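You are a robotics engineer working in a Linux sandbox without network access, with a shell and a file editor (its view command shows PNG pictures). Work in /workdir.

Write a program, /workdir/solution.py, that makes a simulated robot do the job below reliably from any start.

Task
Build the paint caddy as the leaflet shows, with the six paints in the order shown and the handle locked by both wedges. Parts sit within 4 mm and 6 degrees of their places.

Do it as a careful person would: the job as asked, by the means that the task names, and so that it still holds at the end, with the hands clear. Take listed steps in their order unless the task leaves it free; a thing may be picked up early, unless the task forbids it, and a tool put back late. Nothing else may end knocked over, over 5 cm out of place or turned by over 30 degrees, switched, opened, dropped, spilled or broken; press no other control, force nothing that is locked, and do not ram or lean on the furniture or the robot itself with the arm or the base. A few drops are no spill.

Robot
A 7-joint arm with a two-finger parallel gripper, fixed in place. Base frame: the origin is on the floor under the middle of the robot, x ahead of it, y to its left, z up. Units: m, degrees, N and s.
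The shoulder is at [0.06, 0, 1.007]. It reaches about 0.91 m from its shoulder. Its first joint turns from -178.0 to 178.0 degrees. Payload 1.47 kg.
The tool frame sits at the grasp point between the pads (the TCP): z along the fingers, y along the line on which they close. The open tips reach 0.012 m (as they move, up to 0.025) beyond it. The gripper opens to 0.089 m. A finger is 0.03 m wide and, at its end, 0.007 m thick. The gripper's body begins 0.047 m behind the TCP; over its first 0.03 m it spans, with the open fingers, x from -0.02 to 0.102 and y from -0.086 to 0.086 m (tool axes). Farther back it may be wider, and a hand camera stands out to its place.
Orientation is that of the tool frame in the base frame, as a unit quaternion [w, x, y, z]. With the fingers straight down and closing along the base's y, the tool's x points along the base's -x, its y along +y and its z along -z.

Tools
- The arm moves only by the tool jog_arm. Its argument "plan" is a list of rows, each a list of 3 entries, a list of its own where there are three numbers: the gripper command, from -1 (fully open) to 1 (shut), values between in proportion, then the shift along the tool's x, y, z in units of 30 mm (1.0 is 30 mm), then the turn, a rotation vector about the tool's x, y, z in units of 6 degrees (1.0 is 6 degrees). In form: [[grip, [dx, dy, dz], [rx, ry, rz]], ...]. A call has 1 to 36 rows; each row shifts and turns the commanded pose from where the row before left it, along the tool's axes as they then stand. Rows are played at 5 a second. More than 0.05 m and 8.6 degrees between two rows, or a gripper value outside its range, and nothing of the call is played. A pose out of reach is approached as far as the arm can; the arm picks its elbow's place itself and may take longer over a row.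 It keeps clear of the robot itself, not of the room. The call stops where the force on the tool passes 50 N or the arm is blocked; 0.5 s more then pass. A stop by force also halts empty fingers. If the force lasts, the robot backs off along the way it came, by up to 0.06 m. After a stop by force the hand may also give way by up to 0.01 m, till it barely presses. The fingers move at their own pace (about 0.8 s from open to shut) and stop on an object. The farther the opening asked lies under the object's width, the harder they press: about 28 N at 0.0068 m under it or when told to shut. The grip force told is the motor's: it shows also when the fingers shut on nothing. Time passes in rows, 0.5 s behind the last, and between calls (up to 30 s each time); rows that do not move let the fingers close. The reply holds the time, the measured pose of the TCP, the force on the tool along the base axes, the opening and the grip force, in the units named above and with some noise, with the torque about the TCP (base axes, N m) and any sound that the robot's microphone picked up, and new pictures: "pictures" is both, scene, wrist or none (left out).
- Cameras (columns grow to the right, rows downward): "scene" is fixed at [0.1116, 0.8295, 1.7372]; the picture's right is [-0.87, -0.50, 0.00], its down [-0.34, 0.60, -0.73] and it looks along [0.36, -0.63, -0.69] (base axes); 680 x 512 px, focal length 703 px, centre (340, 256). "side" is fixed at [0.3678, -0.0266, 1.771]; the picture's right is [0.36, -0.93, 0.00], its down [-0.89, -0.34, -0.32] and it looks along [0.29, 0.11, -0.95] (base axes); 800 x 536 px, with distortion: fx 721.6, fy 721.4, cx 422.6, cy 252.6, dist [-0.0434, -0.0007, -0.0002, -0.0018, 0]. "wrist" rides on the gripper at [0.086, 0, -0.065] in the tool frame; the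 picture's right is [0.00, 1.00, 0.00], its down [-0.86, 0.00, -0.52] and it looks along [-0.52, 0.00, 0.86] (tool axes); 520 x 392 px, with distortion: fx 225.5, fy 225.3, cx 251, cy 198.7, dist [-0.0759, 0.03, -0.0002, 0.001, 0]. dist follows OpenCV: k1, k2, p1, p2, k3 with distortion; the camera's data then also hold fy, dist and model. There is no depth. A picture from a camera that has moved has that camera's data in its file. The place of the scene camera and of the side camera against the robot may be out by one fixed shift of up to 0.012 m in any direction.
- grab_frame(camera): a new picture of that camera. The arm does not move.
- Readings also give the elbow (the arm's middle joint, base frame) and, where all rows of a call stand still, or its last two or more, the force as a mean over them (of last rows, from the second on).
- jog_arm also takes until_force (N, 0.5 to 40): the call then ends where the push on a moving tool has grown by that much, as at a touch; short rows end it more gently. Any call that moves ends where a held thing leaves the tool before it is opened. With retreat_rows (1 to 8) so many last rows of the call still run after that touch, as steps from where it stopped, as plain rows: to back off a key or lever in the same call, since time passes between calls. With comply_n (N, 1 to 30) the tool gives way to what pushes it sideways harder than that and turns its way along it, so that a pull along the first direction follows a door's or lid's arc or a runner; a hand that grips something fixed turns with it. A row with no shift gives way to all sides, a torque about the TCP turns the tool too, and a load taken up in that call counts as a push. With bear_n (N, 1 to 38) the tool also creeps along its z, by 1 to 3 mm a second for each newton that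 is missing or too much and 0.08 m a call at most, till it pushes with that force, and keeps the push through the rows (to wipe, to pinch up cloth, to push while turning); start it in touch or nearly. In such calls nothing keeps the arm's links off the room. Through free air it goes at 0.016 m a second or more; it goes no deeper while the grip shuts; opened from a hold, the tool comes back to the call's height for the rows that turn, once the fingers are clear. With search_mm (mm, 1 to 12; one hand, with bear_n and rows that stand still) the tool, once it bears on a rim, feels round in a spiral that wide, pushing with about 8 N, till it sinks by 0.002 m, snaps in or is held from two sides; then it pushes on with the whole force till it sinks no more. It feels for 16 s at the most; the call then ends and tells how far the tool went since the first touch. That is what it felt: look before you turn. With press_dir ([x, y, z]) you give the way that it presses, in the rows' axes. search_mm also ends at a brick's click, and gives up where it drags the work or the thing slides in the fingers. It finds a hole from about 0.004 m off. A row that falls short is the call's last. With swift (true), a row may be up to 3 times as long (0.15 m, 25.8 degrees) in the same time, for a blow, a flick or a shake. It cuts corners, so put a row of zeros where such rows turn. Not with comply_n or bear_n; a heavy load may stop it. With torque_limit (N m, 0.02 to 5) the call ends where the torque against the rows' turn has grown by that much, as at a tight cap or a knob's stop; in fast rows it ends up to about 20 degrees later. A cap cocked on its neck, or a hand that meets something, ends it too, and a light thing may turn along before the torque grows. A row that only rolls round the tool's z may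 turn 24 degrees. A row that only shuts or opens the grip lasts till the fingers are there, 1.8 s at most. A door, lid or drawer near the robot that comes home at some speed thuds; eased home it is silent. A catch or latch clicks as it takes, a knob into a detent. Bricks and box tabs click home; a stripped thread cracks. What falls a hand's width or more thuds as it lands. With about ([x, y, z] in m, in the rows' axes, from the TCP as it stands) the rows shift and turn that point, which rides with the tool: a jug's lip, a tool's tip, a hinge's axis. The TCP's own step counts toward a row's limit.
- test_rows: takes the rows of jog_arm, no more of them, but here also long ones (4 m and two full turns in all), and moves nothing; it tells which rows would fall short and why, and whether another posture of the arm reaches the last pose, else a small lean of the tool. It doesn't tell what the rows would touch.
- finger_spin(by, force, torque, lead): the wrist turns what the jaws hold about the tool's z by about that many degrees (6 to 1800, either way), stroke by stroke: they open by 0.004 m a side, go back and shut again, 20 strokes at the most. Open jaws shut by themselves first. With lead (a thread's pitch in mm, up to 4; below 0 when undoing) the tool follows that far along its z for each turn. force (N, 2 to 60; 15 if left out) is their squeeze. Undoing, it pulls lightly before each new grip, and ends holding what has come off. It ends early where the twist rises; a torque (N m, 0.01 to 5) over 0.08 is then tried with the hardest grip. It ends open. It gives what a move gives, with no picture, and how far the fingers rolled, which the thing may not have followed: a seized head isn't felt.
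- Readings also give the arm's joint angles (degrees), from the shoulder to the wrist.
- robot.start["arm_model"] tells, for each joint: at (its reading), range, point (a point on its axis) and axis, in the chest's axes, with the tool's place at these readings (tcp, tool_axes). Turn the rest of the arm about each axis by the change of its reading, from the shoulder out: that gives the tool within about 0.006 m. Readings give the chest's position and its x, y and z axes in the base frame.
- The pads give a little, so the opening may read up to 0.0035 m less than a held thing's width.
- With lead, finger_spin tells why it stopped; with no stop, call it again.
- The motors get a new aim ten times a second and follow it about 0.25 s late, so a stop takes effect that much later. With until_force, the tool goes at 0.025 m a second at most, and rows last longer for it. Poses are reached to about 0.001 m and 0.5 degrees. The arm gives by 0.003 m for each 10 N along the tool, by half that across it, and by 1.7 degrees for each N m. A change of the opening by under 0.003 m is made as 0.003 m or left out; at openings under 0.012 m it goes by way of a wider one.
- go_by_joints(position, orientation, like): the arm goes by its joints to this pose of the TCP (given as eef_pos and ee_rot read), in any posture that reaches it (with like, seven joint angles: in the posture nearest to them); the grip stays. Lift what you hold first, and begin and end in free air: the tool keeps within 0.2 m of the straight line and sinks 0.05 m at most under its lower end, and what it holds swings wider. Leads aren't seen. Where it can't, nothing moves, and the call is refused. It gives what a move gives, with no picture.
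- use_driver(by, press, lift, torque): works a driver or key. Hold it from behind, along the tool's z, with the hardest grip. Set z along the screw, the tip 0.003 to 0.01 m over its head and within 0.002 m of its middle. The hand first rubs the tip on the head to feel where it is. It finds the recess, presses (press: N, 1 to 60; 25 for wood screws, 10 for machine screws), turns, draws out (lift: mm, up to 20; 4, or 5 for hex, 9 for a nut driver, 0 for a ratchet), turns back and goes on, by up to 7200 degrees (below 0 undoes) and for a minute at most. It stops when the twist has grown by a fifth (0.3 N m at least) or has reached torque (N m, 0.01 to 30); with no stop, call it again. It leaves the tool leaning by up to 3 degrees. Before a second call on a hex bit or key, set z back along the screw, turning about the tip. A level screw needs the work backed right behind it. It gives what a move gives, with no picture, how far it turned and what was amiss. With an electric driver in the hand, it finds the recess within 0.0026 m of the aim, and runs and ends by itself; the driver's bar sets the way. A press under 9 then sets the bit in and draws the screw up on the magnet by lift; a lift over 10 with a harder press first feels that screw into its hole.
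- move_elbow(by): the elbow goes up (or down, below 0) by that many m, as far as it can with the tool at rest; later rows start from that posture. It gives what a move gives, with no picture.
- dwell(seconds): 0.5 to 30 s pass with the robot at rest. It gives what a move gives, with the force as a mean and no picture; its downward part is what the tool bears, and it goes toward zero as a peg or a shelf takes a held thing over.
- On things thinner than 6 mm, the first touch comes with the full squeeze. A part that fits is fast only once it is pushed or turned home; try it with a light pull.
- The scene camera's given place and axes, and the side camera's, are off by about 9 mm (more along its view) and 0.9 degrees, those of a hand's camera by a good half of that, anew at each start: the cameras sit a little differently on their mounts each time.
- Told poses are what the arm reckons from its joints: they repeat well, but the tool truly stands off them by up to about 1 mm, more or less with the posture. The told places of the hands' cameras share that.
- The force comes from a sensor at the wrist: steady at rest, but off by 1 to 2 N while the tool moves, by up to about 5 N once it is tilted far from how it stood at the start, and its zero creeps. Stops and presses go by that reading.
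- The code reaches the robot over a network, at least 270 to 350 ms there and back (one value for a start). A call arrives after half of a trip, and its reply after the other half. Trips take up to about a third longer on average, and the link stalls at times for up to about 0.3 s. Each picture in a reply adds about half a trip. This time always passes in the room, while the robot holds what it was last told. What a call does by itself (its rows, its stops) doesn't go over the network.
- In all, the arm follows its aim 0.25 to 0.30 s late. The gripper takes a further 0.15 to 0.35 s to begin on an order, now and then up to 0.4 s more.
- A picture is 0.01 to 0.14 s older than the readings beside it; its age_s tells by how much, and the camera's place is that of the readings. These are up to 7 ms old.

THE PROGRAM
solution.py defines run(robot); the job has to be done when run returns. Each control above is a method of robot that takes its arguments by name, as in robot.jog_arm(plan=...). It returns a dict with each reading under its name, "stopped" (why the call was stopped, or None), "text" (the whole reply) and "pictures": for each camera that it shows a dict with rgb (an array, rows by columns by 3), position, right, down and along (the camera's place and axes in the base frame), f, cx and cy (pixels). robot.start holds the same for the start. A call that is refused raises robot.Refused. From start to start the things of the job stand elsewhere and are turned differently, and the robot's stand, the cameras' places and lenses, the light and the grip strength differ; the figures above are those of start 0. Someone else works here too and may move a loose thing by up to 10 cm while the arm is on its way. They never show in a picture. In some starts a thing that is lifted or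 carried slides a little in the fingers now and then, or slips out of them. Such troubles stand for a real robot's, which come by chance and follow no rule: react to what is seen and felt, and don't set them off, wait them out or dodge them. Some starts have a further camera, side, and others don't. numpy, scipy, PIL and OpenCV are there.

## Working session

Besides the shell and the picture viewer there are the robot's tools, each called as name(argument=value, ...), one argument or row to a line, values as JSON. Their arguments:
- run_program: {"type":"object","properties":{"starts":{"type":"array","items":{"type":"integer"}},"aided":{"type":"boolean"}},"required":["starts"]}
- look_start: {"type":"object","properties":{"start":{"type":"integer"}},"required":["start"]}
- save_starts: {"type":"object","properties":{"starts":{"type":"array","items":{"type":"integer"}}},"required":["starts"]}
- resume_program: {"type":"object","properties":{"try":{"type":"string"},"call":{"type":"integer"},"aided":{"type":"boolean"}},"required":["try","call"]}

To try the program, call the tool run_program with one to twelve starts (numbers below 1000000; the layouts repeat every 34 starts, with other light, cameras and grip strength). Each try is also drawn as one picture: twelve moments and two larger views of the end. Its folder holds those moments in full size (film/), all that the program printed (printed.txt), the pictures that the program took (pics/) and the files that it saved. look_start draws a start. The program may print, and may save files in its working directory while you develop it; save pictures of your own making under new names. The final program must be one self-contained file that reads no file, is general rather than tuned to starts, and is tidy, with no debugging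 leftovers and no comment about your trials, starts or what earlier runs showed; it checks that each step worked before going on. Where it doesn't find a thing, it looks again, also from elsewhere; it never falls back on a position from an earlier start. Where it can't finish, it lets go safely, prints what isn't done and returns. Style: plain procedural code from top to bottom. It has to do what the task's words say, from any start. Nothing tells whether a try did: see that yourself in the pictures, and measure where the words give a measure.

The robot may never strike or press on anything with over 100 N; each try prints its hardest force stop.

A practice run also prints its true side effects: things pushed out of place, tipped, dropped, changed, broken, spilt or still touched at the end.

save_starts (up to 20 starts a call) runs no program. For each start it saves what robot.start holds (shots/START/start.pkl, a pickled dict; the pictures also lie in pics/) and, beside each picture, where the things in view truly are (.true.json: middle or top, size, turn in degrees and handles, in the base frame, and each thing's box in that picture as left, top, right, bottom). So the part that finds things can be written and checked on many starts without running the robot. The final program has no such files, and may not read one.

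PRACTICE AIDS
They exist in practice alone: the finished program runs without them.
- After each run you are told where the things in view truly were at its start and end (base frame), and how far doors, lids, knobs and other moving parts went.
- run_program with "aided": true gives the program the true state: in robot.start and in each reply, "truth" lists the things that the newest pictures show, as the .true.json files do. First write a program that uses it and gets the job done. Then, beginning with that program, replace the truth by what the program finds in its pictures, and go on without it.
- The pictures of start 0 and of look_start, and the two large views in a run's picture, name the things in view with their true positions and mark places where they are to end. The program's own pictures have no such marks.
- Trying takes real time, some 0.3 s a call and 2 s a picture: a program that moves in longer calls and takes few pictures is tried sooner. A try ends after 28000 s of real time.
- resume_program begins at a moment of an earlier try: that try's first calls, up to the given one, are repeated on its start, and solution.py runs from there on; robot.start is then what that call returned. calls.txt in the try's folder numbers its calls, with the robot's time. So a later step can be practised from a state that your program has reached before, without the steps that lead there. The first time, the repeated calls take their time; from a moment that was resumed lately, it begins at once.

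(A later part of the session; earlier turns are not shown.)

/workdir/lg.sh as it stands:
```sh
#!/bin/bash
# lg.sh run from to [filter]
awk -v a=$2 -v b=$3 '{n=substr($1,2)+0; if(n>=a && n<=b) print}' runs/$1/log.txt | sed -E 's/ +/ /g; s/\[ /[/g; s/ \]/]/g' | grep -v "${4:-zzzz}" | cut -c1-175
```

run_program(
  starts=[13,16,19,25,28,33,1,5,8,10,12,21],
  aided=true,
)

```text
start 13: the program ran to its end; ended at 1247 s after 481 calls; force stops 0; side effects: none; picture: runs/025_start13/film.png
truly, at the start (base frame, m): caddy side middle [0.597, 0.365, 0.774], turned -90.0 degrees; caddy side middle [0.652, 0.365, 0.774], turned -90.0 degrees; caddy divider middle [0.707, 0.365, 0.774], turned -90.0 degrees; bottle deck middle [0.675, -0.145, 0.762], turned -90.0 degrees; sealed red paint middle [0.562, -0.215, 0.799], turned -82.0 degrees; sealed orange paint middle [0.492, -0.075, 0.799], turned -104.0 degrees; sealed yellow paint middle [0.562, -0.145, 0.799], turned -70.0 degrees; sealed green paint middle [0.492, -0.215, 0.799], turned -95.0 degrees; sealed blue paint middle [0.562, -0.075, 0.799], turned -78.0 degrees; sealed purple paint middle [0.492, -0.145, 0.799], turned -108.0 degrees; caddy handle middle [0.502, 0.11, 0.765], turned -90.0 degrees; handle wedge middle [0.507, 0.325, 0.778], turned -90.0 degrees; handle wedge middle [0.507, 0.4, 0.778], turned -90.0 degrees; caddy base middle [0.642, 0.11, 0.836], turned -90.0 degrees; paint caddy work board middle [0.597, 0.11, 0.757], turned -90.0 degrees
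truly, at the end (base frame, m): caddy side middle [0.595, 0.11, 0.783], turned -91.0 degrees; caddy side middle [0.689, 0.109, 0.783], turned -90.0 degrees; caddy divider middle [0.642, 0.11, 0.783], turned -90.0 degrees; bottle deck middle [0.642, 0.109, 0.812], turned -90.0 degrees; sealed red paint middle [0.619, 0.163, 0.808], turned -83.0 degrees; sealed orange paint middle [0.619, 0.108, 0.808], turned -104.0 degrees; sealed yellow paint middle [0.619, 0.056, 0.808], turned -70.0 degrees; sealed green paint middle [0.666, 0.164, 0.808], turned -98.0 degrees; sealed blue paint middle [0.666, 0.109, 0.808], turned -78.0 degrees; sealed purple paint middle [0.666, 0.056, 0.808], turned -110.0 degrees; caddy handle middle [0.642, 0.11, 0.905], turned -91.0 degrees; handle wedge middle [0.64, 0.011, 0.914], turned -90.0 degrees; handle wedge middle [0.642, 0.21, 0.914], turned -91.0 degrees; caddy base middle [0.642, 0.11, 0.836], turned -90.0 degrees; paint caddy work board middle [0.597, 0.11, 0.757], turned -90.0 degrees; paint caddy leaflet middle [0.919, -0.011, 0.873], turned -96.0 degrees
#32 front side: injected drop; #221 purple paint: injected drop; #344 handle: injected drop; #481 The caddy is built.
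left: []

start 16: the program ran to its end; ended at 568 s after 227 calls; force stops 0; side effects: none; picture: runs/025_start16/film.png
truly, at the start (base frame, m): caddy side middle [0.647, 0.315, 0.774], turned -90.0 degrees; caddy side middle [0.702, 0.315, 0.774], turned -90.0 degrees; caddy divider middle [0.757, 0.315, 0.774], turned -90.0 degrees; bottle deck middle [0.725, -0.195, 0.762], turned -90.0 degrees; sealed red paint middle [0.612, -0.265, 0.799], turned -82.0 degrees; sealed orange paint middle [0.542, -0.125, 0.799], turned -104.0 degrees; sealed yellow paint middle [0.612, -0.195, 0.799], turned -70.0 degrees; sealed green paint middle [0.542, -0.265, 0.799], turned -95.0 degrees; sealed blue paint middle [0.612, -0.125, 0.799], turned -78.0 degrees; sealed purple paint middle [0.542, -0.195, 0.799], turned -108.0 degrees; caddy handle middle [0.552, 0.06, 0.765], turned -90.0 degrees; handle wedge middle [0.557, 0.275, 0.778], turned -90.0 degrees; handle wedge middle [0.557, 0.35, 0.778], turned -90.0 degrees; paint caddy work board middle [0.647, 0.06, 0.757], turned -90.0 degrees; caddy base middle [0.692, 0.06, 0.836], turned -90.0 degrees
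truly, at the end (base frame, m): caddy side middle [0.859, 0.068, 0.783], turned -90.0 degrees; caddy side middle [0.855, 0.066, 0.812], turned -79.0 degrees; caddy divider middle [0.972, 0.324, 0.774], turned -90.0 degrees; bottle deck middle [0.938, -0.186, 0.762], turned -90.0 degrees; sealed red paint middle [0.824, -0.256, 0.799], turned -82.0 degrees; sealed orange paint middle [0.754, -0.116, 0.799], turned -104.0 degrees; sealed yellow paint middle [0.824, -0.186, 0.799], turned -70.0 degrees; sealed green paint middle [0.753, -0.256, 0.799], turned -95.0 degrees; sealed blue paint middle [0.825, -0.116, 0.799], turned -78.0 degrees; sealed purple paint middle [0.754, -0.186, 0.799], turned -108.0 degrees; caddy handle middle [0.765, 0.069, 0.765], turned -90.0 degrees; handle wedge middle [0.771, 0.284, 0.778], turned -90.0 degrees; handle wedge middle [0.771, 0.359, 0.778], turned -90.0 degrees; caddy base middle [0.907, 0.068, 0.836], turned -90.0 degrees; paint caddy leaflet middle [1.107, 0.018, 0.873], turned -90.0 degrees; paint caddy work board middle [0.861, 0.069, 0.757], turned -90.0 degrees
0 back side: it is not where it was; #202 back side: the arm was stopped on its way; #204 back side: the arm was stopped on its way; #205 back side: the arm was stopped on its way; #225 back side: the arm was stopped on its way; #227 back side: a place is out of reach; #227 back side: a place is out of reach; #227 Stopped: a place is out of reach; #227 Not done: back side, divider, deck, green paint, blue paint, purple paint, red paint, orange paint, yellow paint, handle, left wedge, right wedge
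left: ['back side', 'divider', 'deck', 'green paint', 'blue paint', 'purple paint', 'red paint', 'orange paint', 'yellow paint', 'handle', 'left wedge', 'right wedge']

start 19: the program ran to its end; ended at 2014 s after 820 calls; force stops 0; side effects: none; picture: runs/025_start19/film.png
truly, at the start (base frame, m): caddy side middle [0.647, 0.315, 0.774], turned -90.0 degrees; caddy side middle [0.702, 0.315, 0.774], turned -90.0 degrees; caddy divider middle [0.757, 0.315, 0.774], turned -90.0 degrees; bottle deck middle [0.725, -0.195, 0.762], turned -90.0 degrees; sealed red paint middle [0.612, -0.265, 0.799], turned -82.0 degrees; sealed orange paint middle [0.542, -0.125, 0.799], turned -104.0 degrees; sealed yellow paint middle [0.612, -0.195, 0.799], turned -70.0 degrees; sealed green paint middle [0.542, -0.265, 0.799], turned -95.0 degrees; sealed blue paint middle [0.612, -0.125, 0.799], turned -78.0 degrees; sealed purple paint middle [0.542, -0.195, 0.799], turned -108.0 degrees; caddy handle middle [0.552, 0.06, 0.765], turned -90.0 degrees; handle wedge middle [0.557, 0.275, 0.778], turned -90.0 degrees; handle wedge middle [0.557, 0.35, 0.778], turned -90.0 degrees
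truly, at the end (base frame, m): caddy side middle [0.645, 0.059, 0.783], turned -90.0 degrees; caddy side middle [0.739, 0.059, 0.783], turned -90.0 degrees; caddy divider middle [0.692, 0.059, 0.783], turned -90.0 degrees; bottle deck middle [0.692, 0.058, 0.812], turned -90.0 degrees; sealed red paint middle [0.612, -0.265, 0.799], turned -82.0 degrees; sealed orange paint middle [0.542, -0.125, 0.799], turned -104.0 degrees; sealed yellow paint middle [0.612, -0.195, 0.799], turned -70.0 degrees; sealed green paint middle [0.622, 0.213, 0.766], turned -90.0 degrees; sealed blue paint middle [0.612, -0.125, 0.799], turned -78.0 degrees; sealed purple paint middle [0.542, -0.195, 0.799], turned -108.0 degrees; caddy handle middle [0.543, 0.06, 0.765], turned -83.0 degrees; handle wedge middle [0.557, 0.275, 0.778], turned -90.0 degrees; handle wedge middle [0.557, 0.35, 0.778], turned -90.0 degrees; caddy base middle [0.692, 0.059, 0.836], turned -90.0 degrees; paint caddy work board middle [0.647, 0.06, 0.757], turned -90.0 degrees; paint caddy leaflet middle [0.931, 0.098, 0.873], turned -87.0 degrees
een paint: injected drop; #224 green paint: the hand does not get round it; #333 green paint: the hand does not get round it; #441 green paint: the hand does not get round it; #550 green paint: the hand does not get round it; #601 green paint: the hand does not get round it; #768 green paint: the hand does not get round it; #818 green paint: the hand does not get round it; #820 Not done: green paint, blue paint, purple paint, red paint, orange paint, yellow paint, handle, left wedge, right wedge
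left: ['green paint', 'blue paint', 'purple paint', 'red paint', 'orange paint', 'yellow paint', 'handle', 'left wedge', 'right wedge']

start 25: the program ran to its end; ended at 417 s after 146 calls; force stops 0; side effects: caddy board is still touched; picture: runs/025_start25/film.png
truly, at the start (base frame, m): caddy side middle [0.597, 0.415, 0.774], turned -90.0 degrees; caddy side middle [0.652, 0.415, 0.774], turned -90.0 degrees; caddy divider middle [0.707, 0.415, 0.774], turned -90.0 degrees; bottle deck middle [0.675, -0.095, 0.762], turned -90.0 degrees; sealed red paint middle [0.562, -0.165, 0.799], turned -82.0 degrees; sealed orange paint middle [0.492, -0.025, 0.799], turned -104.0 degrees; sealed yellow paint middle [0.562, -0.095, 0.799], turned -70.0 degrees; sealed green paint middle [0.492, -0.165, 0.799], turned -95.0 degrees; sealed blue paint middle [0.562, -0.025, 0.799], turned -78.0 degrees; sealed purple paint middle [0.492, -0.095, 0.799], turned -108.0 degrees; caddy handle middle [0.502, 0.16, 0.765], turned -90.0 degrees; handle wedge middle [0.507, 0.375, 0.778], turned -90.0 degrees; handle wedge middle [0.507, 0.45, 0.778], turned -90.0 degrees
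truly, at the end (base frame, m): caddy side middle [0.604, 0.162, 0.812], turned -90.0 degrees; caddy side middle [0.652, 0.416, 0.774], turned -90.0 degrees; caddy divider middle [0.707, 0.415, 0.774], turned -90.0 degrees; bottle deck middle [0.675, -0.095, 0.762], turned -90.0 degrees; sealed red paint middle [0.562, -0.164, 0.799], turned -82.0 degrees; sealed orange paint middle [0.492, -0.024, 0.799], turned -104.0 degrees; sealed yellow paint middle [0.562, -0.094, 0.799], turned -70.0 degrees; sealed green paint middle [0.492, -0.164, 0.799], turned -95.0 degrees; sealed blue paint middle [0.562, -0.024, 0.799], turned -78.0 degrees; sealed purple paint middle [0.492, -0.094, 0.799], turned -108.0 degrees; caddy handle middle [0.502, 0.161, 0.765], turned -90.0 degrees; handle wedge middle [0.507, 0.376, 0.778], turned -90.0 degrees; handle wedge middle [0.507, 0.451, 0.778], turned -90.0 degrees; paint caddy work board middle [0.597, 0.161, 0.757], turned -90.0 degrees; caddy base middle [0.642, 0.161, 0.836], turned -90.0 degrees
28 front side: the arm was stopped on its way; #129 front side: the arm was stopped on its way; #130 front side: the arm was stopped on its way; #131 front side: the arm was stopped on its way; #144 front side: the arm was stopped on its way; #145 front side: the arm was stopped on its way; #146 Stopped: the arm was stopped on its way; #146 Not done: front side, back side, divider, deck, green paint, blue paint, purple paint, red paint, orange paint, yellow paint, handle, left wedge, right wedge
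left: ['front side', 'back side', 'divider', 'deck', 'green paint', 'blue paint', 'purple paint', 'red paint', 'orange paint', 'yellow paint', 'handle', 'left wedge', 'right wedge']

start 28: the program ran to its end; ended at 1255 s after 472 calls; force stops 0; side effects: none; picture: runs/025_start28/film.png
truly, at the start (base frame, m): caddy side middle [0.647, 0.215, 0.774], turned -90.0 degrees; caddy side middle [0.702, 0.215, 0.774], turned -90.0 degrees; caddy divider middle [0.757, 0.215, 0.774], turned -90.0 degrees; bottle deck middle [0.725, -0.295, 0.762], turned -90.0 degrees; sealed red paint middle [0.612, -0.365, 0.799], turned -82.0 degrees; sealed orange paint middle [0.542, -0.225, 0.799], turned -104.0 degrees; sealed yellow paint middle [0.612, -0.295, 0.799], turned -70.0 degrees; sealed green paint middle [0.542, -0.365, 0.799], turned -95.0 degrees; sealed blue paint middle [0.612, -0.225, 0.799], turned -78.0 degrees; sealed purple paint middle [0.542, -0.295, 0.799], turned -108.0 degrees; caddy handle middle [0.552, -0.04, 0.765], turned -90.0 degrees; handle wedge middle [0.557, 0.175, 0.778], turned -90.0 degrees; handle wedge middle [0.557, 0.25, 0.778], turned -90.0 degrees
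truly, at the end (base frame, m): caddy side middle [0.644, -0.041, 0.783], turned -90.0 degrees; caddy side middle [0.738, -0.041, 0.783], turned -90.0 degrees; caddy divider middle [0.691, -0.04, 0.783], turned -90.0 degrees; bottle deck middle [0.691, -0.04, 0.812], turned -90.0 degrees; sealed red paint middle [0.667, 0.014, 0.808], turned -82.0 degrees; sealed orange paint middle [0.667, -0.039, 0.808], turned -98.0 degrees; sealed yellow paint middle [0.669, -0.094, 0.808], turned -70.0 degrees; sealed green paint middle [0.713, 0.014, 0.808], turned -96.0 degrees; sealed blue paint middle [0.715, -0.041, 0.808], turned -78.0 degrees; sealed purple paint middle [0.715, -0.095, 0.808], turned -108.0 degrees; caddy handle middle [0.691, -0.04, 0.905], turned -90.0 degrees; handle wedge middle [0.69, -0.14, 0.914], turned -90.0 degrees; handle wedge middle [0.691, 0.059, 0.914], turned -90.0 degrees; caddy base middle [0.691, -0.04, 0.836], turned -90.0 degrees; paint caddy work board middle [0.647, -0.04, 0.757], turned -90.0 degrees; paint caddy leaflet middle [0.99, -0.078, 0.873], turned -100.0 degrees
#134 deck: injected drop; #313 orange paint: injected drop; #472 The caddy is built.
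left: []

start 33: the program ran to its end; ended at 1183 s after 448 calls; force stops 0; side effects: none; picture: runs/025_start33/film.png
truly, at the start (base frame, m): caddy side middle [0.547, 0.415, 0.774], turned -90.0 degrees; caddy side middle [0.602, 0.415, 0.774], turned -90.0 degrees; caddy divider middle [0.657, 0.415, 0.774], turned -90.0 degrees; bottle deck middle [0.625, -0.095, 0.762], turned -90.0 degrees; sealed red paint middle [0.512, -0.165, 0.799], turned -82.0 degrees; sealed orange paint middle [0.442, -0.025, 0.799], turned -104.0 degrees; sealed yellow paint middle [0.512, -0.095, 0.799], turned -70.0 degrees; sealed green paint middle [0.442, -0.165, 0.799], turned -95.0 degrees; sealed blue paint middle [0.512, -0.025, 0.799], turned -78.0 degrees; sealed purple paint middle [0.442, -0.095, 0.799], turned -108.0 degrees; caddy handle middle [0.452, 0.16, 0.765], turned -90.0 degrees; handle wedge middle [0.457, 0.375, 0.778], turned -90.0 degrees; handle wedge middle [0.457, 0.45, 0.778], turned -90.0 degrees; caddy base middle [0.592, 0.16, 0.836], turned -90.0 degrees; paint caddy work board middle [0.547, 0.16, 0.757], turned -90.0 degrees
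truly, at the end (base frame, m): caddy side middle [0.546, 0.161, 0.783], turned -90.0 degrees; caddy side middle [0.64, 0.161, 0.783], turned -90.0 degrees; caddy divider middle [0.593, 0.161, 0.783], turned -90.0 degrees; bottle deck middle [0.593, 0.16, 0.812], turned -90.0 degrees; sealed red paint middle [0.571, 0.215, 0.808], turned -82.0 degrees; sealed orange paint middle [0.57, 0.16, 0.808], turned -103.0 degrees; sealed yellow paint middle [0.494, 0.184, 0.766], turned 14.0 degrees; sealed green paint middle [0.617, 0.214, 0.808], turned -95.0 degrees; sealed blue paint middle [0.618, 0.16, 0.808], turned -78.0 degrees; sealed purple paint middle [0.617, 0.107, 0.808], turned -109.0 degrees; caddy handle middle [0.449, 0.16, 0.765], turned -92.0 degrees; handle wedge middle [0.457, 0.375, 0.778], turned -90.0 degrees; handle wedge middle [0.457, 0.45, 0.778], turned -90.0 degrees; caddy base middle [0.593, 0.161, 0.836], turned -90.0 degrees; paint caddy work board middle [0.547, 0.16, 0.757], turned -90.0 degrees
k side: injected drop; #163 deck: injected drop; #355 yellow paint: injected drop; #370 yellow paint: there is no way to stand it up; #383 yellow paint: there is no way to stand it up; #396 yellow paint: there is no way to stand it up; #409 yellow paint: there is no way to stand it up; #422 yellow paint: there is no way to stand it up; #435 yellow paint: there is no way to stand it up; #448 yellow paint: there is no way to stand it up; #448 Not done: yellow paint, handle, left wedge, right wedge
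left: ['yellow paint', 'handle', 'left wedge', 'right wedge']

start 1: the program ran to its end; ended at 2060 s after 773 calls; force stops 0; side effects: none; picture: runs/025_start1/film.png
truly, at the start (base frame, m): caddy side middle [0.647, 0.315, 0.774], turned -90.0 degrees; caddy side middle [0.702, 0.315, 0.774], turned -90.0 degrees; caddy divider middle [0.757, 0.315, 0.774], turned -90.0 degrees; bottle deck middle [0.725, -0.195, 0.762], turned -90.0 degrees; sealed red paint middle [0.612, -0.265, 0.799], turned -82.0 degrees; sealed orange paint middle [0.542, -0.125, 0.799], turned -104.0 degrees; sealed yellow paint middle [0.612, -0.195, 0.799], turned -70.0 degrees; sealed green paint middle [0.542, -0.265, 0.799], turned -95.0 degrees; sealed blue paint middle [0.612, -0.125, 0.799], turned -78.0 degrees; sealed purple paint middle [0.542, -0.195, 0.799], turned -108.0 degrees; caddy handle middle [0.552, 0.06, 0.765], turned -90.0 degrees; handle wedge middle [0.557, 0.275, 0.778], turned -90.0 degrees; handle wedge middle [0.557, 0.35, 0.778], turned -90.0 degrees
truly, at the end (base frame, m): caddy side middle [0.646, 0.061, 0.783], turned -90.0 degrees; caddy side middle [0.74, 0.061, 0.783], turned -90.0 degrees; caddy divider middle [0.693, 0.061, 0.783], turned -90.0 degrees; bottle deck middle [0.693, 0.06, 0.812], turned 90.0 degrees; sealed red paint middle [0.651, -0.223, 0.766], turned -40.0 degrees; sealed orange paint middle [0.542, -0.125, 0.799], turned -104.0 degrees; sealed yellow paint middle [0.612, -0.195, 0.799], turned -70.0 degrees; sealed green paint middle [0.862, -0.469, 0.757], turned 140.0 degrees; sealed blue paint middle [0.612, -0.125, 0.799], turned -78.0 degrees; sealed purple paint middle [0.542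, -0.195, 0.799], turned -108.0 degrees; caddy handle middle [0.552, 0.06, 0.765], turned -90.0 degrees; handle wedge middle [0.557, 0.275, 0.778], turned -90.0 degrees; handle wedge middle [0.557, 0.35, 0.778], turned -90.0 degrees; caddy base middle [0.693, 0.061, 0.836], turned -90.0 degrees; paint caddy work board middle [0.647, 0.06, 0.757], turned -90.0 degrees
53 deck: injected drop; #179 deck: the fingers have missed it; #260 green paint: injected drop; #335 green paint: it is not to be seen; #408 green paint: it is not to be seen; #481 green paint: it is not to be seen; #554 green paint: it is not to be seen; #627 green paint: it is not to be seen; #700 green paint: it is not to be seen; #773 green paint: it is not to be seen; #773 Not done: green paint, blue paint, purple paint, red paint, orange paint, yellow paint, handle, left wedge, right wedge
left: ['green paint', 'blue paint', 'purple paint', 'red paint', 'orange paint', 'yellow paint', 'handle', 'left wedge', 'right wedge']

start 5: the program ran to its end; ended at 1329 s after 520 calls; force stops 0; side effects: none; picture: runs/025_start5/film.png
truly, at the start (base frame, m): caddy side middle [0.597, 0.365, 0.774], turned -90.0 degrees; caddy side middle [0.652, 0.365, 0.774], turned -90.0 degrees; caddy divider middle [0.707, 0.365, 0.774], turned -90.0 degrees; bottle deck middle [0.675, -0.145, 0.762], turned -90.0 degrees; sealed red paint middle [0.562, -0.215, 0.799], turned -82.0 degrees; sealed orange paint middle [0.492, -0.075, 0.799], turned -104.0 degrees; sealed yellow paint middle [0.562, -0.145, 0.799], turned -70.0 degrees; sealed green paint middle [0.492, -0.215, 0.799], turned -95.0 degrees; sealed blue paint middle [0.562, -0.075, 0.799], turned -78.0 degrees;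 sealed purple paint middle [0.492, -0.145, 0.799], turned -108.0 degrees; caddy handle middle [0.502, 0.11, 0.765], turned -90.0 degrees; handle wedge middle [0.507, 0.325, 0.778], turned -90.0 degrees; handle wedge middle [0.507, 0.4, 0.778], turned -90.0 degrees; paint caddy work board middle [0.597, 0.11, 0.757], turned -90.0 degrees; caddy base middle [0.642, 0.11, 0.836], turned -90.0 degrees
truly, at the end (base frame, m): caddy side middle [0.595, 0.11, 0.783], turned -90.0 degrees; caddy side middle [0.689, 0.11, 0.783], turned 90.0 degrees; caddy divider middle [0.642, 0.11, 0.783], turned -90.0 degrees; bottle deck middle [0.642, 0.11, 0.812], turned -89.0 degrees; sealed red paint middle [0.618, 0.163, 0.808], turned -81.0 degrees; sealed orange paint middle [0.619, 0.11, 0.808], turned -97.0 degrees; sealed yellow paint middle [0.619, 0.055, 0.808], turned -69.0 degrees; sealed green paint middle [0.664, 0.163, 0.808], turned -96.0 degrees; sealed blue paint middle [0.665, 0.109, 0.808], turned -78.0 degrees; sealed purple paint middle [0.667, 0.056, 0.808], turned -107.0 degrees; caddy handle middle [0.642, 0.11, 0.905], turned -90.0 degrees; handle wedge middle [0.642, 0.011, 0.914], turned -89.0 degrees; handle wedge middle [0.641, 0.21, 0.914], turned -90.0 degrees; caddy base middle [0.642, 0.11, 0.836], turned -90.0 degrees; paint caddy work board middle [0.597, 0.11, 0.757], turned -90.0 degrees; paint caddy leaflet middle [0.923, 0.008, 0.873], turned -78.0 degrees
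#58 back side: injected drop; #148 deck: injected drop; #173 deck: the fingers have missed it; #338 orange paint: injected drop; #418 handle: injected drop; #520 The caddy is built.
left: []

start 8: the program ran to its end; ended at 1543 s after 596 calls; force stops 0; side effects: none; picture: runs/025_start8/film.png
truly, at the start (base frame, m): caddy side middle [0.597, 0.415, 0.774], turned -90.0 degrees; caddy side middle [0.652, 0.415, 0.774], turned -90.0 degrees; caddy divider middle [0.707, 0.415, 0.774], turned -90.0 degrees; bottle deck middle [0.675, -0.095, 0.762], turned -90.0 degrees; sealed red paint middle [0.562, -0.165, 0.799], turned -82.0 degrees; sealed orange paint middle [0.492, -0.025, 0.799], turned -104.0 degrees; sealed yellow paint middle [0.562, -0.095, 0.799], turned -70.0 degrees; sealed green paint middle [0.492, -0.165, 0.799], turned -95.0 degrees; sealed blue paint middle [0.562, -0.025, 0.799], turned -78.0 degrees; sealed purple paint middle [0.492, -0.095, 0.799], turned -108.0 degrees; caddy handle middle [0.502, 0.16, 0.765], turned -90.0 degrees; handle wedge middle [0.507, 0.375, 0.778], turned -90.0 degrees; handle wedge middle [0.507, 0.45, 0.778], turned -90.0 degrees; caddy base middle [0.642, 0.16, 0.836], turned -90.0 degrees; paint caddy work board middle [0.597, 0.16, 0.757], turned -90.0 degrees
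truly, at the end (base frame, m): caddy side middle [0.595, 0.16, 0.783], turned -90.0 degrees; caddy side middle [0.689, 0.161, 0.783], turned -90.0 degrees; caddy divider middle [0.642, 0.161, 0.783], turned -90.0 degrees; bottle deck middle [0.642, 0.161, 0.812], turned -90.0 degrees; sealed red paint middle [0.619, 0.214, 0.808], turned -82.0 degrees; sealed orange paint middle [0.618, 0.162, 0.808], turned -101.0 degrees; sealed yellow paint middle [0.619, 0.107, 0.808], turned -70.0 degrees; sealed green paint middle [0.666, 0.215, 0.808], turned -95.0 degrees; sealed blue paint middle [0.666, 0.161, 0.808], turned -79.0 degrees; sealed purple paint middle [0.666, 0.107, 0.808], turned -110.0 degrees; caddy handle middle [0.642, 0.161, 0.905], turned -90.0 degrees; handle wedge middle [0.641, 0.062, 0.914], turned -90.0 degrees; handle wedge middle [0.642, 0.26, 0.914], turned -90.0 degrees; caddy base middle [0.642, 0.161, 0.836], turned -90.0 degrees; paint caddy work board middle [0.597, 0.16, 0.757], turned -90.0 degrees; paint caddy leaflet middle [0.967, 0.215, 0.873], turned -101.0 degrees
#137 deck: injected drop; #163 deck: the fingers have missed it; #310 purple paint: injected drop; #385 orange paint: injected drop; #504 left wedge: injected drop; #553 right wedge: injected drop; #596 The caddy is built.
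left: []

start 10: the program ran to its end; ended at 1448 s after 544 calls; force stops 0; side effects: none; picture: runs/025_start10/film.png
truly, at the start (base frame, m): caddy side middle [0.597, 0.415, 0.774], turned -90.0 degrees; caddy side middle [0.652, 0.415, 0.774], turned -90.0 degrees; caddy divider middle [0.707, 0.415, 0.774], turned -90.0 degrees; bottle deck middle [0.675, -0.095, 0.762], turned -90.0 degrees; sealed red paint middle [0.562, -0.165, 0.799], turned -82.0 degrees; sealed orange paint middle [0.492, -0.025, 0.799], turned -104.0 degrees; sealed yellow paint middle [0.562, -0.095, 0.799], turned -70.0 degrees; sealed green paint middle [0.492, -0.165, 0.799], turned -95.0 degrees; sealed blue paint middle [0.562, -0.025, 0.799], turned -78.0 degrees; sealed purple paint middle [0.492, -0.095, 0.799], turned -108.0 degrees; caddy handle middle [0.502, 0.16, 0.765], turned -90.0 degrees; handle wedge middle [0.507, 0.375, 0.778], turned -90.0 degrees; handle wedge middle [0.507, 0.45, 0.778], turned -90.0 degrees; caddy base middle [0.642, 0.16, 0.836], turned -90.0 degrees; paint caddy work board middle [0.597, 0.16, 0.757], turned -90.0 degrees
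truly, at the end (base frame, m): caddy side middle [0.596, 0.161, 0.783], turned -91.0 degrees; caddy side middle [0.69, 0.16, 0.783], turned -91.0 degrees; caddy divider middle [0.643, 0.16, 0.783], turned -91.0 degrees; bottle deck middle [0.643, 0.16, 0.812], turned -91.0 degrees; sealed red paint middle [0.621, 0.215, 0.808], turned -83.0 degrees; sealed orange paint middle [0.62, 0.159, 0.808], turned -104.0 degrees; sealed yellow paint middle [0.618, 0.107, 0.808], turned -71.0 degrees; sealed green paint middle [0.668, 0.214, 0.808], turned -93.0 degrees; sealed blue paint middle [0.667, 0.16, 0.808], turned -79.0 degrees; sealed purple paint middle [0.667, 0.106, 0.808], turned -108.0 degrees; caddy handle middle [0.642, 0.16, 0.905], turned -91.0 degrees; handle wedge middle [0.641, 0.061, 0.914], turned -91.0 degrees; handle wedge middle [0.643, 0.26, 0.914], turned -91.0 degrees; caddy base middle [0.643, 0.161, 0.836], turned -90.0 degrees; paint caddy work board middle [0.597, 0.16, 0.757], turned -90.0 degrees; paint caddy leaflet middle [0.929, 0.234, 0.873], turned -85.0 degrees
#57 back side: injected drop; #108 back side: the arm was stopped on its way; #162 divider: injected drop; #213 deck: injected drop; #279 green paint: injected drop; #544 The caddy is built.
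left: []

start 12: the program ran to its end; ended at 1300 s after 492 calls; force stops 0; side effects: none; picture: runs/025_start12/film.png
truly, at the start (base frame, m): caddy side middle [0.647, 0.315, 0.774], turned -90.0 degrees; caddy side middle [0.702, 0.315, 0.774], turned -90.0 degrees; caddy divider middle [0.757, 0.315, 0.774], turned -90.0 degrees; bottle deck middle [0.725, -0.195, 0.762], turned -90.0 degrees; sealed red paint middle [0.612, -0.265, 0.799], turned -82.0 degrees; sealed orange paint middle [0.542, -0.125, 0.799], turned -104.0 degrees; sealed yellow paint middle [0.612, -0.195, 0.799], turned -70.0 degrees; sealed green paint middle [0.542, -0.265, 0.799], turned -95.0 degrees; sealed blue paint middle [0.612, -0.125, 0.799], turned -78.0 degrees; sealed purple paint middle [0.542, -0.195, 0.799], turned -108.0 degrees; caddy handle middle [0.552, 0.06, 0.765], turned -90.0 degrees; handle wedge middle [0.557, 0.275, 0.778], turned -90.0 degrees; handle wedge middle [0.557, 0.35, 0.778], turned -90.0 degrees
truly, at the end (base frame, m): caddy side middle [0.645, 0.06, 0.783], turned -89.0 degrees; caddy side middle [0.739, 0.06, 0.783], turned -90.0 degrees; caddy divider middle [0.692, 0.06, 0.783], turned -89.0 degrees; bottle deck middle [0.692, 0.06, 0.812], turned -89.0 degrees; sealed red paint middle [0.669, 0.113, 0.808], turned -81.0 degrees; sealed orange paint middle [0.669, 0.058, 0.808], turned -102.0 degrees; sealed yellow paint middle [0.67, 0.006, 0.808], turned -69.0 degrees; sealed green paint middle [0.713, 0.114, 0.808], turned -100.0 degrees; sealed blue paint middle [0.716, 0.06, 0.808], turned -77.0 degrees; sealed purple paint middle [0.717, 0.006, 0.808], turned -107.0 degrees; caddy handle middle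 [0.692, 0.059, 0.905], turned -90.0 degrees; handle wedge middle [0.692, -0.04, 0.914], turned -89.0 degrees; handle wedge middle [0.691, 0.159, 0.914], turned -90.0 degrees; caddy base middle [0.692, 0.06, 0.836], turned -89.0 degrees; paint caddy work board middle [0.647, 0.06, 0.757], turned -90.0 degrees; paint caddy leaflet middle [0.99, 0.066, 0.873], turned -98.0 degrees
#32 front side: injected drop; #111 divider: it slipped out of the fingers; #205 green paint: it slipped out of the fingers; #448 right wedge: injected drop; #492 The caddy is built.
left: []

start 21: the program ran to its end; ended at 825 s after 289 calls; force stops 0; side effects: none; picture: runs/025_start21/film.png
truly, at the start (base frame, m): caddy side middle [0.697, 0.215, 0.774], turned -90.0 degrees; caddy side middle [0.752, 0.215, 0.774], turned -90.0 degrees; caddy divider middle [0.807, 0.215, 0.774], turned -90.0 degrees; bottle deck middle [0.775, -0.295, 0.762], turned -90.0 degrees; sealed red paint middle [0.662, -0.365, 0.799], turned -82.0 degrees; sealed orange paint middle [0.592, -0.225, 0.799], turned -104.0 degrees; sealed yellow paint middle [0.662, -0.295, 0.799], turned -70.0 degrees; sealed green paint middle [0.592, -0.365, 0.799], turned -95.0 degrees; sealed blue paint middle [0.662, -0.225, 0.799], turned -78.0 degrees; sealed purple paint middle [0.592, -0.295, 0.799], turned -108.0 degrees; caddy handle middle [0.602, -0.04, 0.765], turned -90.0 degrees; handle wedge middle [0.607, 0.175, 0.778], turned -90.0 degrees; handle wedge middle [0.607, 0.25, 0.778], turned -90.0 degrees
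truly, at the end (base frame, m): caddy side middle [0.694, -0.041, 0.783], turned -90.0 degrees; caddy side middle [0.651, -0.04, 0.774], turned -90.0 degrees; caddy divider middle [0.807, 0.215, 0.774], turned -90.0 degrees; bottle deck middle [0.775, -0.295, 0.762], turned -90.0 degrees; sealed red paint middle [0.662, -0.365, 0.799], turned -82.0 degrees; sealed orange paint middle [0.592, -0.225, 0.799], turned -104.0 degrees; sealed yellow paint middle [0.662, -0.295, 0.799], turned -70.0 degrees; sealed green paint middle [0.592, -0.365, 0.799], turned -95.0 degrees; sealed blue paint middle [0.662, -0.225, 0.799], turned -78.0 degrees; sealed purple paint middle [0.592, -0.295, 0.799], turned -108.0 degrees; caddy handle middle [0.602, -0.04, 0.765], turned -90.0 degrees; handle wedge middle [0.607, 0.175, 0.778], turned -90.0 degrees; handle wedge middle [0.607, 0.25, 0.778], turned -90.0 degrees; caddy base middle [0.741, -0.041, 0.836], turned -90.0 degrees; paint caddy work board middle [0.697, -0.04, 0.757], turned -90.0 degrees; paint caddy leaflet middle [1.042, -0.173, 0.873], turned -77.0 degrees
#32 front side: injected drop; #106 back side: it does not go home; #131 back side: it does not go home; #156 back side: it does not go home; #181 back side: it does not go home; #206 back side: it does not go home; #231 back side: it does not go home; #256 back side: it does not go home; #282 back side: it does not go home; #289 Not done: back side, divider, deck, green paint, blue paint, purple paint, red paint, orange paint, yellow paint, handle, left wedge, right wedge
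left: ['back side', 'divider', 'deck', 'green paint', 'blue paint', 'purple paint', 'red paint', 'orange paint', 'yellow paint', 'handle', 'left wedge', 'right wedge']
```

```bash
cd /workdir; grep -n "NOTE\|INJECT\|TAKE\|PUT\|STOPPED\|SETTLED" runs/025_start16/log.txt | sed -E 's/ +/ /g' | cut -d: -f2- | cut -c1-170 | head -24; echo; ./lg.sh 025_start25 100 146 "fit " | cut -c1-190
```

```text
#21 t53 TAKE front side tool [ 0. 0. 44. 127.28 127.28 0. ] w 6 26 slack 0.0 att [ 0. 0. 90.03]
#31 t88 INJECT [-95.48 83.59 18.94 -0. -0.08 -0.41]
#32 t89 NOTE front side: injected drop
#47 t118 SETTLED mid [-95.79 77.61 25.39] rot [-0. 0. -0.38] slant 0 height 0.29616271692470764
#47 t118 TAKE front side tool [ 0. 0. 44. 127.28 127.28 0. ] w 6 26 slack 0.0 att [ 0. 0.01 89.65]
#58 t156 NOTE front side: it has moved in the fingers
#58 t156 PUT front side [-90.19 0.02 -0.22 -0. 0. -0.04] att [ 0.08 -0. 89.95]
#62 t170 TAKE front side tool [ 0. 0. 44. 127.28 127.28 0. ] w 6 26 slack 0.0 att [ 0. 0.01 90. ]
#89 t224 TAKE back side tool [ 0. 0. 44. 127.28 127.28 0. ] w 6 26 slack 0.0 att [ 0. -0. 90.02]
#101 t252 INJECT [-15.6 230.26 29.06 0.49 -0.82 0.02]
#102 t260 NOTE back side: injected drop
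#165 t421 SETTLED mid [-12.03 230.86 16.23] rot [-128.03 -0.21 125.97] slant 91 height None
#165 t421 TAKE back side tool [-20.38 0. 25.1 -69.28 69.28 -69.28] w 50 64 slack 0.0 att [ 0.37 -0.92 89.9 ]
#175 t452 PUT back side [ -26. 0. 63. -127.28 -0. 127.28] att [ 0.28 0.01 90.08]
#195 t506 SETTLED mid [-50.93 -0.46 64.08] rot [-128.84 0.19 125.49] slant 92 height None
#195 t506 TAKE back side tool [ 0. 0. 65.04 127.28 127.28 0. ] w 6 54.0 slack -20.0 att [ -0.15 -71.5 -90.15]
#200 t531 NOTE back side: it is not where it was
#202 t535 STOPPED stopped in row 4: the arm was blocked (arm near the robot's body); the commanded pose is now the measured one [-112.2, -20.5, 127.1, 167.7, 10.8, -68.2,
#202 t535 NOTE back side: the arm was stopped on its way
#204 t538 STOPPED stopped in row 1: the arm was blocked (arm near the robot's body); the commanded pose is now the measured one [-120.8, -8.9, 140.9, 173.5, 18.6, -70.2, 
#204 t538 NOTE back side: the arm was stopped on its way
#205 t541 STOPPED stopped in row 5: the arm was blocked (arm near the robot's body); the commanded pose is now the measured one [-142.1, -1.5, 166.5, 177.9, 24.4, -70.9, 
#205 t541 NOTE back side: the arm was stopped on its way
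#225 t564 NOTE back side: the arm was stopped on its way

#102 t324 truth caddy side [-49.94 -0.08 63.06] -90.0 90
#112 t343 SPOT front side True 10s sup 0.84
#112 t343 SETTLED mid [-49.93 0.61 63.53] rot [125.45 0.01 -129.08] slant 88 height None
#112 t343 --- step
#112 t343 TAKE front side tool [0. 0. 65.04 127.28 127.28 0.] w 6 47.6 slack -16.0 att [-0.02 -72.37 -90.04]
#127 t382 STOPPED stopped in row 2: the arm was blocked (forearm on something outside); the commanded pose is now the measured one [12.9, 55.3, -4.2, 70.8, 50.5, 170.2, 131.5]
#127 t382 move STOP [-242.24 -1.86 313.46 -89.5 90.18 -53.] err [0. 0. 0. -0. -0. -0.] F [0.9, 1.2, 0.1] [0.09, -0.06, 0.14]
#127 t382 move STOP [-242.24 -1.86 313.46 -89.5 90.18 -53.] err [0. 0. 0. -0. -0. -0.] F [0.9, 1.2, 0.1] [0.09, -0.06, 0.14]
#127 t382 move STOP [-242.24 -1.86 313.46 -89.5 90.18 -53.] err [0. 0. 0. -0. -0. -0.] F [0.9, 1.2, 0.1] [0.09, -0.06, 0.14]
#127 t382 move STOP [-242.24 -1.86 313.46 -89.5 90.18 -53.] err [0. 0. 0. -0. -0. -0.] F [0.9, 1.2, 0.1] [0.09, -0.06, 0.14]
#127 t382 move STOP [-242.24 -1.86 313.46 -89.5 90.18 -53.] err [0. 0. 0. -0. -0. -0.] F [0.9, 1.2, 0.1] [0.09, -0.06, 0.14]
#127 t382 move STOP [-242.24 -1.86 313.46 -89.5 90.18 -53.] err [0. 0. 0. -0. -0. -0.] F [0.9, 1.2, 0.1] [0.09, -0.06, 0.14]
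#127 t382 move STOP [-242.24 -1.86 313.46 -89.5 90.18 -53.] err [0. 0. 0. -0. -0. -0.] F [0.9, 1.2, 0.1] [0.09, -0.06, 0.14]
#127 t382 move STOP [-242.24 -1.86 313.46 -89.5 90.18 -53.] err [0. 0. 0. -0. -0. -0.] F [0.9, 1.2, 0.1] [0.09, -0.06, 0.14]
#127 t382 move STOP [-242.24 -1.86 313.46 -89.5 90.18 -53.] err [0. 0. 0. -0. -0. -0.] F [0.9, 1.2, 0.1] [0.09, -0.06, 0.14]
#127 t382 move STOP [-242.24 -1.86 313.46 -89.5 90.18 -53.] err [0. 0. 0. -0. -0. -0.] F [0.9, 1.2, 0.1] [0.09, -0.06, 0.14]
#127 t382 move STOP [-242.24 -1.86 313.46 -89.5 90.18 -53.] err [0. 0. 0. -0. -0. -0.] F [0.9, 1.2, 0.1] [0.09, -0.06, 0.14]
#127 t382 move STOP [-242.24 -1.86 313.46 -89.5 90.18 -53.] err [0. 0. 0. -0. -0. -0.] F [0.9, 1.2, 0.1] [0.09, -0.06, 0.14]
#127 t382 move STOP [-242.24 -1.86 313.46 -89.5 90.18 -53.] err [0. 0. 0. -0. -0. -0.] F [0.9, 1.2, 0.1] [0.09, -0.06, 0.14]
#127 t382 move STOP [-242.24 -1.86 313.46 -89.5 90.18 -53.] err [0. 0. 0. -0. -0. -0.] F [0.9, 1.2, 0.1] [0.09, -0.06, 0.14]
#127 t382 NOTE front side: the arm was stopped on its way
#127 t382 --- step
#127 t382 TAKE front side tool [0. 0. 65.04 127.28 -127.28 -0.] w 6 47.6 slack -16.0 att [-0.02 -72.37 89.96]
#128 t385 STOPPED stopped in row 1: the arm was blocked (forearm on something outside); the commanded pose is now the measured one [-1.8, 54.5, 17.2, 72.9, 49.7, 161.2, 146.6]
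#128 t385 move STOP [-239.24 -5.35 322.86 -87.1 88.95 -55.2] err [0. 0. 0. -0. -0. -0.] F [0.8, 0.9, 0.2] [0.07, -0.08, 0.1]
#128 t385 NOTE front side: the arm was stopped on its way
#128 t385 --- step
#128 t385 TAKE front side tool [-0. -0.93 56.21 -119.27 -119.27 -15.7] w 6 54.0 slack -20.0 att [-19.17 -66.43 -100.25]
#129 t388 STOPPED stopped in row 3: the arm was blocked (forearm on something outside); the commanded pose is now the measured one [-15.4, 59.7, 38.7, 73.1, 46.1, 152.4, 160.6
#129 t388 move STOP [-232.04 -8.85 329.56 -85.03 88.2 -57.49] err [0. 0. 0. -0. -0. 0.] F [1.1, 1.5, 0.2] [0.08, -0.09, 0.19]
#129 t388 NOTE front side: the arm was stopped on its way
#129 t388 --- step
#129 t388 TAKE front side tool [-0. -0.93 56.21 -119.27 119.27 15.7] w 6 54.0 slack -20.0 att [-19.17 -66.43 79.75]
#130 t392 STOPPED stopped in row 4: the arm was blocked (forearm on something outside); the commanded pose is now the measured one [-18.1, 63.4, 44.9, 69.3, 45.0, 150.6, 166.2
#130 t392 move STOP [-220.64 -11.44 333.56 -83.32 87.65 -59.08] err [-0. -0. 0. -0. 0. 0.] F [1.2, 1.1, 0.1] [0.06, -0.05, 0.16]
#130 t392 NOTE front side: the arm was stopped on its way
#130 t392 --- step
#130 t392 TAKE front side tool [0. 0.93 56.21 119.27 -119.27 15.7] w 6 54.0 slack -20.0 att [19.13 -66.45 100.18]
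#131 t396 STOPPED stopped in row 5: the arm was blocked (forearm on something outside); the commanded pose is now the measured one [-15.0, 67.6, 44.7, 58.5, 47.8, 153.3, 171.3
#131 t396 move STOP [-198.24 -14.03 336.86 -81. 86.75 -60.51] err [0. 0. 0. 0. 0. 0.] F [0.2, 1.5, -0.8] [0.07, 0.06, 0.16]
#131 t396 NOTE front side: the arm was stopped on its way
#131 t396 --- step
#131 t396 TAKE front side tool [0. 0.93 56.21 119.27 119.27 -15.7] w 6 54.0 slack -20.0 att [19.13 -66.45 -79.82]
#144 t412 STOPPED stopped in row 1: the arm was blocked (hand on something outside); the commanded pose is now the measured one [-25.6, 60.2, 40.6, 119.1, 13.6, 113.2, 127.8]
#144 t412 move STOP [-437.05 -3.19 126.57 -81.29 87.35 -61.16] err [0. 0. -0. -0. -0. 0.] F [1.0, 1.1, 0.2] [0.06, -0.06, 0.15]
#144 t412 move STOP [-437.05 -3.19 126.57 -81.29 87.35 -61.16] err [0. 0. -0. -0. -0. 0.] F [1.0, 1.1, 0.2] [0.06, -0.06, 0.15]
#144 t412 move STOP [-437.05 -3.19 126.57 -81.29 87.35 -61.16] err [0. 0. -0. -0. -0. 0.] F [1.0, 1.1, 0.2] [0.06, -0.06, 0.15]
#144 t412 move STOP [-437.05 -3.19 126.57 -81.29 87.35 -61.16] err [0. 0. -0. -0. -0. 0.] F [1.0, 1.1, 0.2] [0.06, -0.06, 0.15]
#144 t412 move STOP [-437.05 -3.19 126.57 -81.29 87.35 -61.16] err [0. 0. -0. -0. -0. 0.] F [1.0, 1.1, 0.2] [0.06, -0.06, 0.15]
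#144 t412 move STOP [-437.05 -3.19 126.57 -81.29 87.35 -61.16] err [0. 0. -0. -0. -0. 0.] F [1.0, 1.1, 0.2] [0.06, -0.06, 0.15]
#144 t412 move STOP [-437.05 -3.19 126.57 -81.29 87.35 -61.16] err [0. 0. -0. -0. -0. 0.] F [1.0, 1.1, 0.2] [0.06, -0.06, 0.15]
#144 t412 move STOP [-437.05 -3.19 126.57 -81.29 87.35 -61.16] err [0. 0. -0. -0. -0. 0.] F [1.0, 1.1, 0.2] [0.06, -0.06, 0.15]
#144 t412 move STOP [-437.05 -3.19 126.57 -81.29 87.35 -61.16] err [0. 0. -0. -0. -0. 0.] F [1.0, 1.1, 0.2] [0.06, -0.06, 0.15]
#144 t412 move STOP [-437.05 -3.19 126.57 -81.29 87.35 -61.16] err [0. 0. -0. -0. -0. 0.] F [1.0, 1.1, 0.2] [0.06, -0.06, 0.15]
#144 t412 move STOP [-437.05 -3.19 126.57 -81.29 87.35 -61.16] err [0. 0. -0. -0. -0. 0.] F [1.0, 1.1, 0.2] [0.06, -0.06, 0.15]
#144 t412 move STOP [-437.05 -3.19 126.57 -81.29 87.35 -61.16] err [0. 0. -0. -0. -0. 0.] F [1.0, 1.1, 0.2] [0.06, -0.06, 0.15]
#144 t412 NOTE front side: the arm was stopped on its way
#144 t412 --- step
#144 t412 TAKE front side tool [0. 25. 53.04 127.28 127.28 0.] w 6 54.0 slack -20.0 att [-0.02 -68.37 -90.04]
#145 t415 STOPPED stopped in row 3: the arm was blocked (hand on something outside); the commanded pose is now the measured one [-25.2, 60.4, 40.5, 118.4, 13.6, 113.8, 127.8]
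#145 t415 move STOP [-433.95 -2.89 127.17 -81.35 87.26 -60.66] err [0. 0. 0. -0. 0. -0.] F [1.1, 1.2, 0.1] [0.06, -0.05, 0.16]
#145 t415 NOTE front side: the arm was stopped on its way
#146 t417 STOPPED stopped in row 3: the arm was blocked (hand on something outside); the commanded pose is now the measured one [-25.0, 60.6, 40.5, 117.8, 13.5, 114.3, 127.8]
#146 t417 move STOP [-431.35 -3.59 126.97 -81.36 87.12 -60.52] err [0. 0. 0. -0. -0. -0.] F [1.1, 1.1, 0.1] [0.06, -0.05, 0.14]
#146 t417 NOTE Stopped: the arm was stopped on its way
#146 t417 NOTE Not done: front side, back side, divider, deck, green paint, blue paint, purple paint, red paint, orange paint, yellow paint, handle, left wedge, right wedge
#146 t417 end ['front side', 'back side', 'divider', 'deck', 'green paint', 'blue paint', 'purple paint', 'red paint', 'orange paint', 'yellow paint', 'handle', 'left wedge', 
```

```bash
cd /workdir && ./lg.sh 025_start16 195 227 "zzz" | cut -c1-230 | uniq | head -24; sed -n '196,226p' runs/025_start16/calls.txt | tr '\n' ';'; ls runs/025_start16/film
```

```text
#195 t506 fit work board [-0.15 0.24 0.03 0. -0. 0.] sup 0.90 [-45.46 1.21 0.06 0. -0. -0.09]
#195 t506 fit base [0.05 -0.14 0.11 -0. -0. -0.01] sup 0.73 board 0.90
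#195 t506 SPOT back side True 17s sup 0.75
#195 t506 SETTLED mid [-50.93 -0.46 64.08] rot [-128.84 0.19 125.49] slant 92 height None
#195 t506 --- step
#195 t506 TAKE back side tool [0. 0. 65.04 127.28 127.28 0.] w 6 54.0 slack -20.0 att [-0.15 -71.5 -90.15]
#200 t531 fit back side [1.11 0.31 0.15 -0.02 -1.07 0.21] sup 0.63 [-25.97 -0.86 63.62 127.75 -0.4 -126.79]
#200 t531 NOTE back side: it is not where it was
#200 t531 --- step
#202 t535 STOPPED stopped in row 4: the arm was blocked (arm near the robot's body); the commanded pose is now the measured one [-112.2, -20.5, 127.1, 167.7, 10.8, -68.2, 107.
#202 t535 move STOP [-186.42 -0.42 183.98 55.62 -55.69 -77.2] err [0. 0. -0. 0. -0. 0.] F [-2.7, -0.4, -2.5] [0.02, -0.47, 0.12]
#202 t535 NOTE back side: the arm was stopped on its way
#202 t535 --- step
#204 t538 STOPPED stopped in row 1: the arm was blocked (arm near the robot's body); the commanded pose is now the measured one [-120.8, -8.9, 140.9, 173.5, 18.6, -70.2, 95.8]
#204 t538 move STOP [-219.43 -0.29 194.47 55.62 -55.69 -77.2] err [-0. 0. 0. 0. -0. 0.] F [-2.3, -1.4, -2.0] [0.06, -0.37, 0.21]
#204 t538 NOTE back side: the arm was stopped on its way
#204 t538 --- step
#205 t541 STOPPED stopped in row 5: the arm was blocked (arm near the robot's body); the commanded pose is now the measured one [-142.1, -1.5, 166.5, 177.9, 24.4, -70.9, 90.1]
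#205 t541 move STOP [-244.73 -1.26 202.77 55.62 -55.69 -77.2] err [0. 0. 0. 0. -0. 0.] F [-2.5, -2.0, -2.1] [0.09, -0.39, 0.29]
#205 t541 NOTE back side: the arm was stopped on its way
#205 t541 --- step
#225 t564 move STOP [259.89 0.58 108.93 48.67 -51.82 -84.65] err [0. 0. 0. 0. -0.09 -0.14] F [-12.7, -1.9, 8.1] [0.1, 0.43, -0.03]
#225 t564 NOTE back side: the arm was stopped on its way
#225 t564 --- step
196 523.0 s go_by_joints;197 525.7 s jog_arm;198 527.6 s jog_arm;199 529.8 s jog_arm;200 530.9 s jog_arm;201 533.2 s jog_arm;202 535.1 s jog_arm;203 537.4 s jog_arm;204 538.3 s jog_arm;205 540.8 s jog_arm;206 542.1 s jog_arm;207 543.2 s jog_arm;208 544.3 s jog_arm;209 545.4 s jog_arm;210 546.5 s jog_arm;211 547.6 s jog_arm;212 548.8 s jog_arm;213 549.9 s jog_arm;214 550.9 s jog_arm;215 552.1 s jog_arm;216 553.2 s jog_arm;217 554.3 s jog_arm;218 555.4 s jog_arm;219 556.6 s jog_arm;220 557.7 s jog_arm;221 558.8 s jog_arm;222 559.9 s jog_arm;223 560.9 s jog_arm;224 563.0 s jog_arm;225 564.1 s jog_arm;226 566.0 s jog_arm;00_0s.png
01_40s.png
02_61s.png
03_93s.png
04_117s.png
05_154s.png
06_194s.png
07_230s.png
08_289s.png
09_374s.png
10_463s.png
11_568s.png
```

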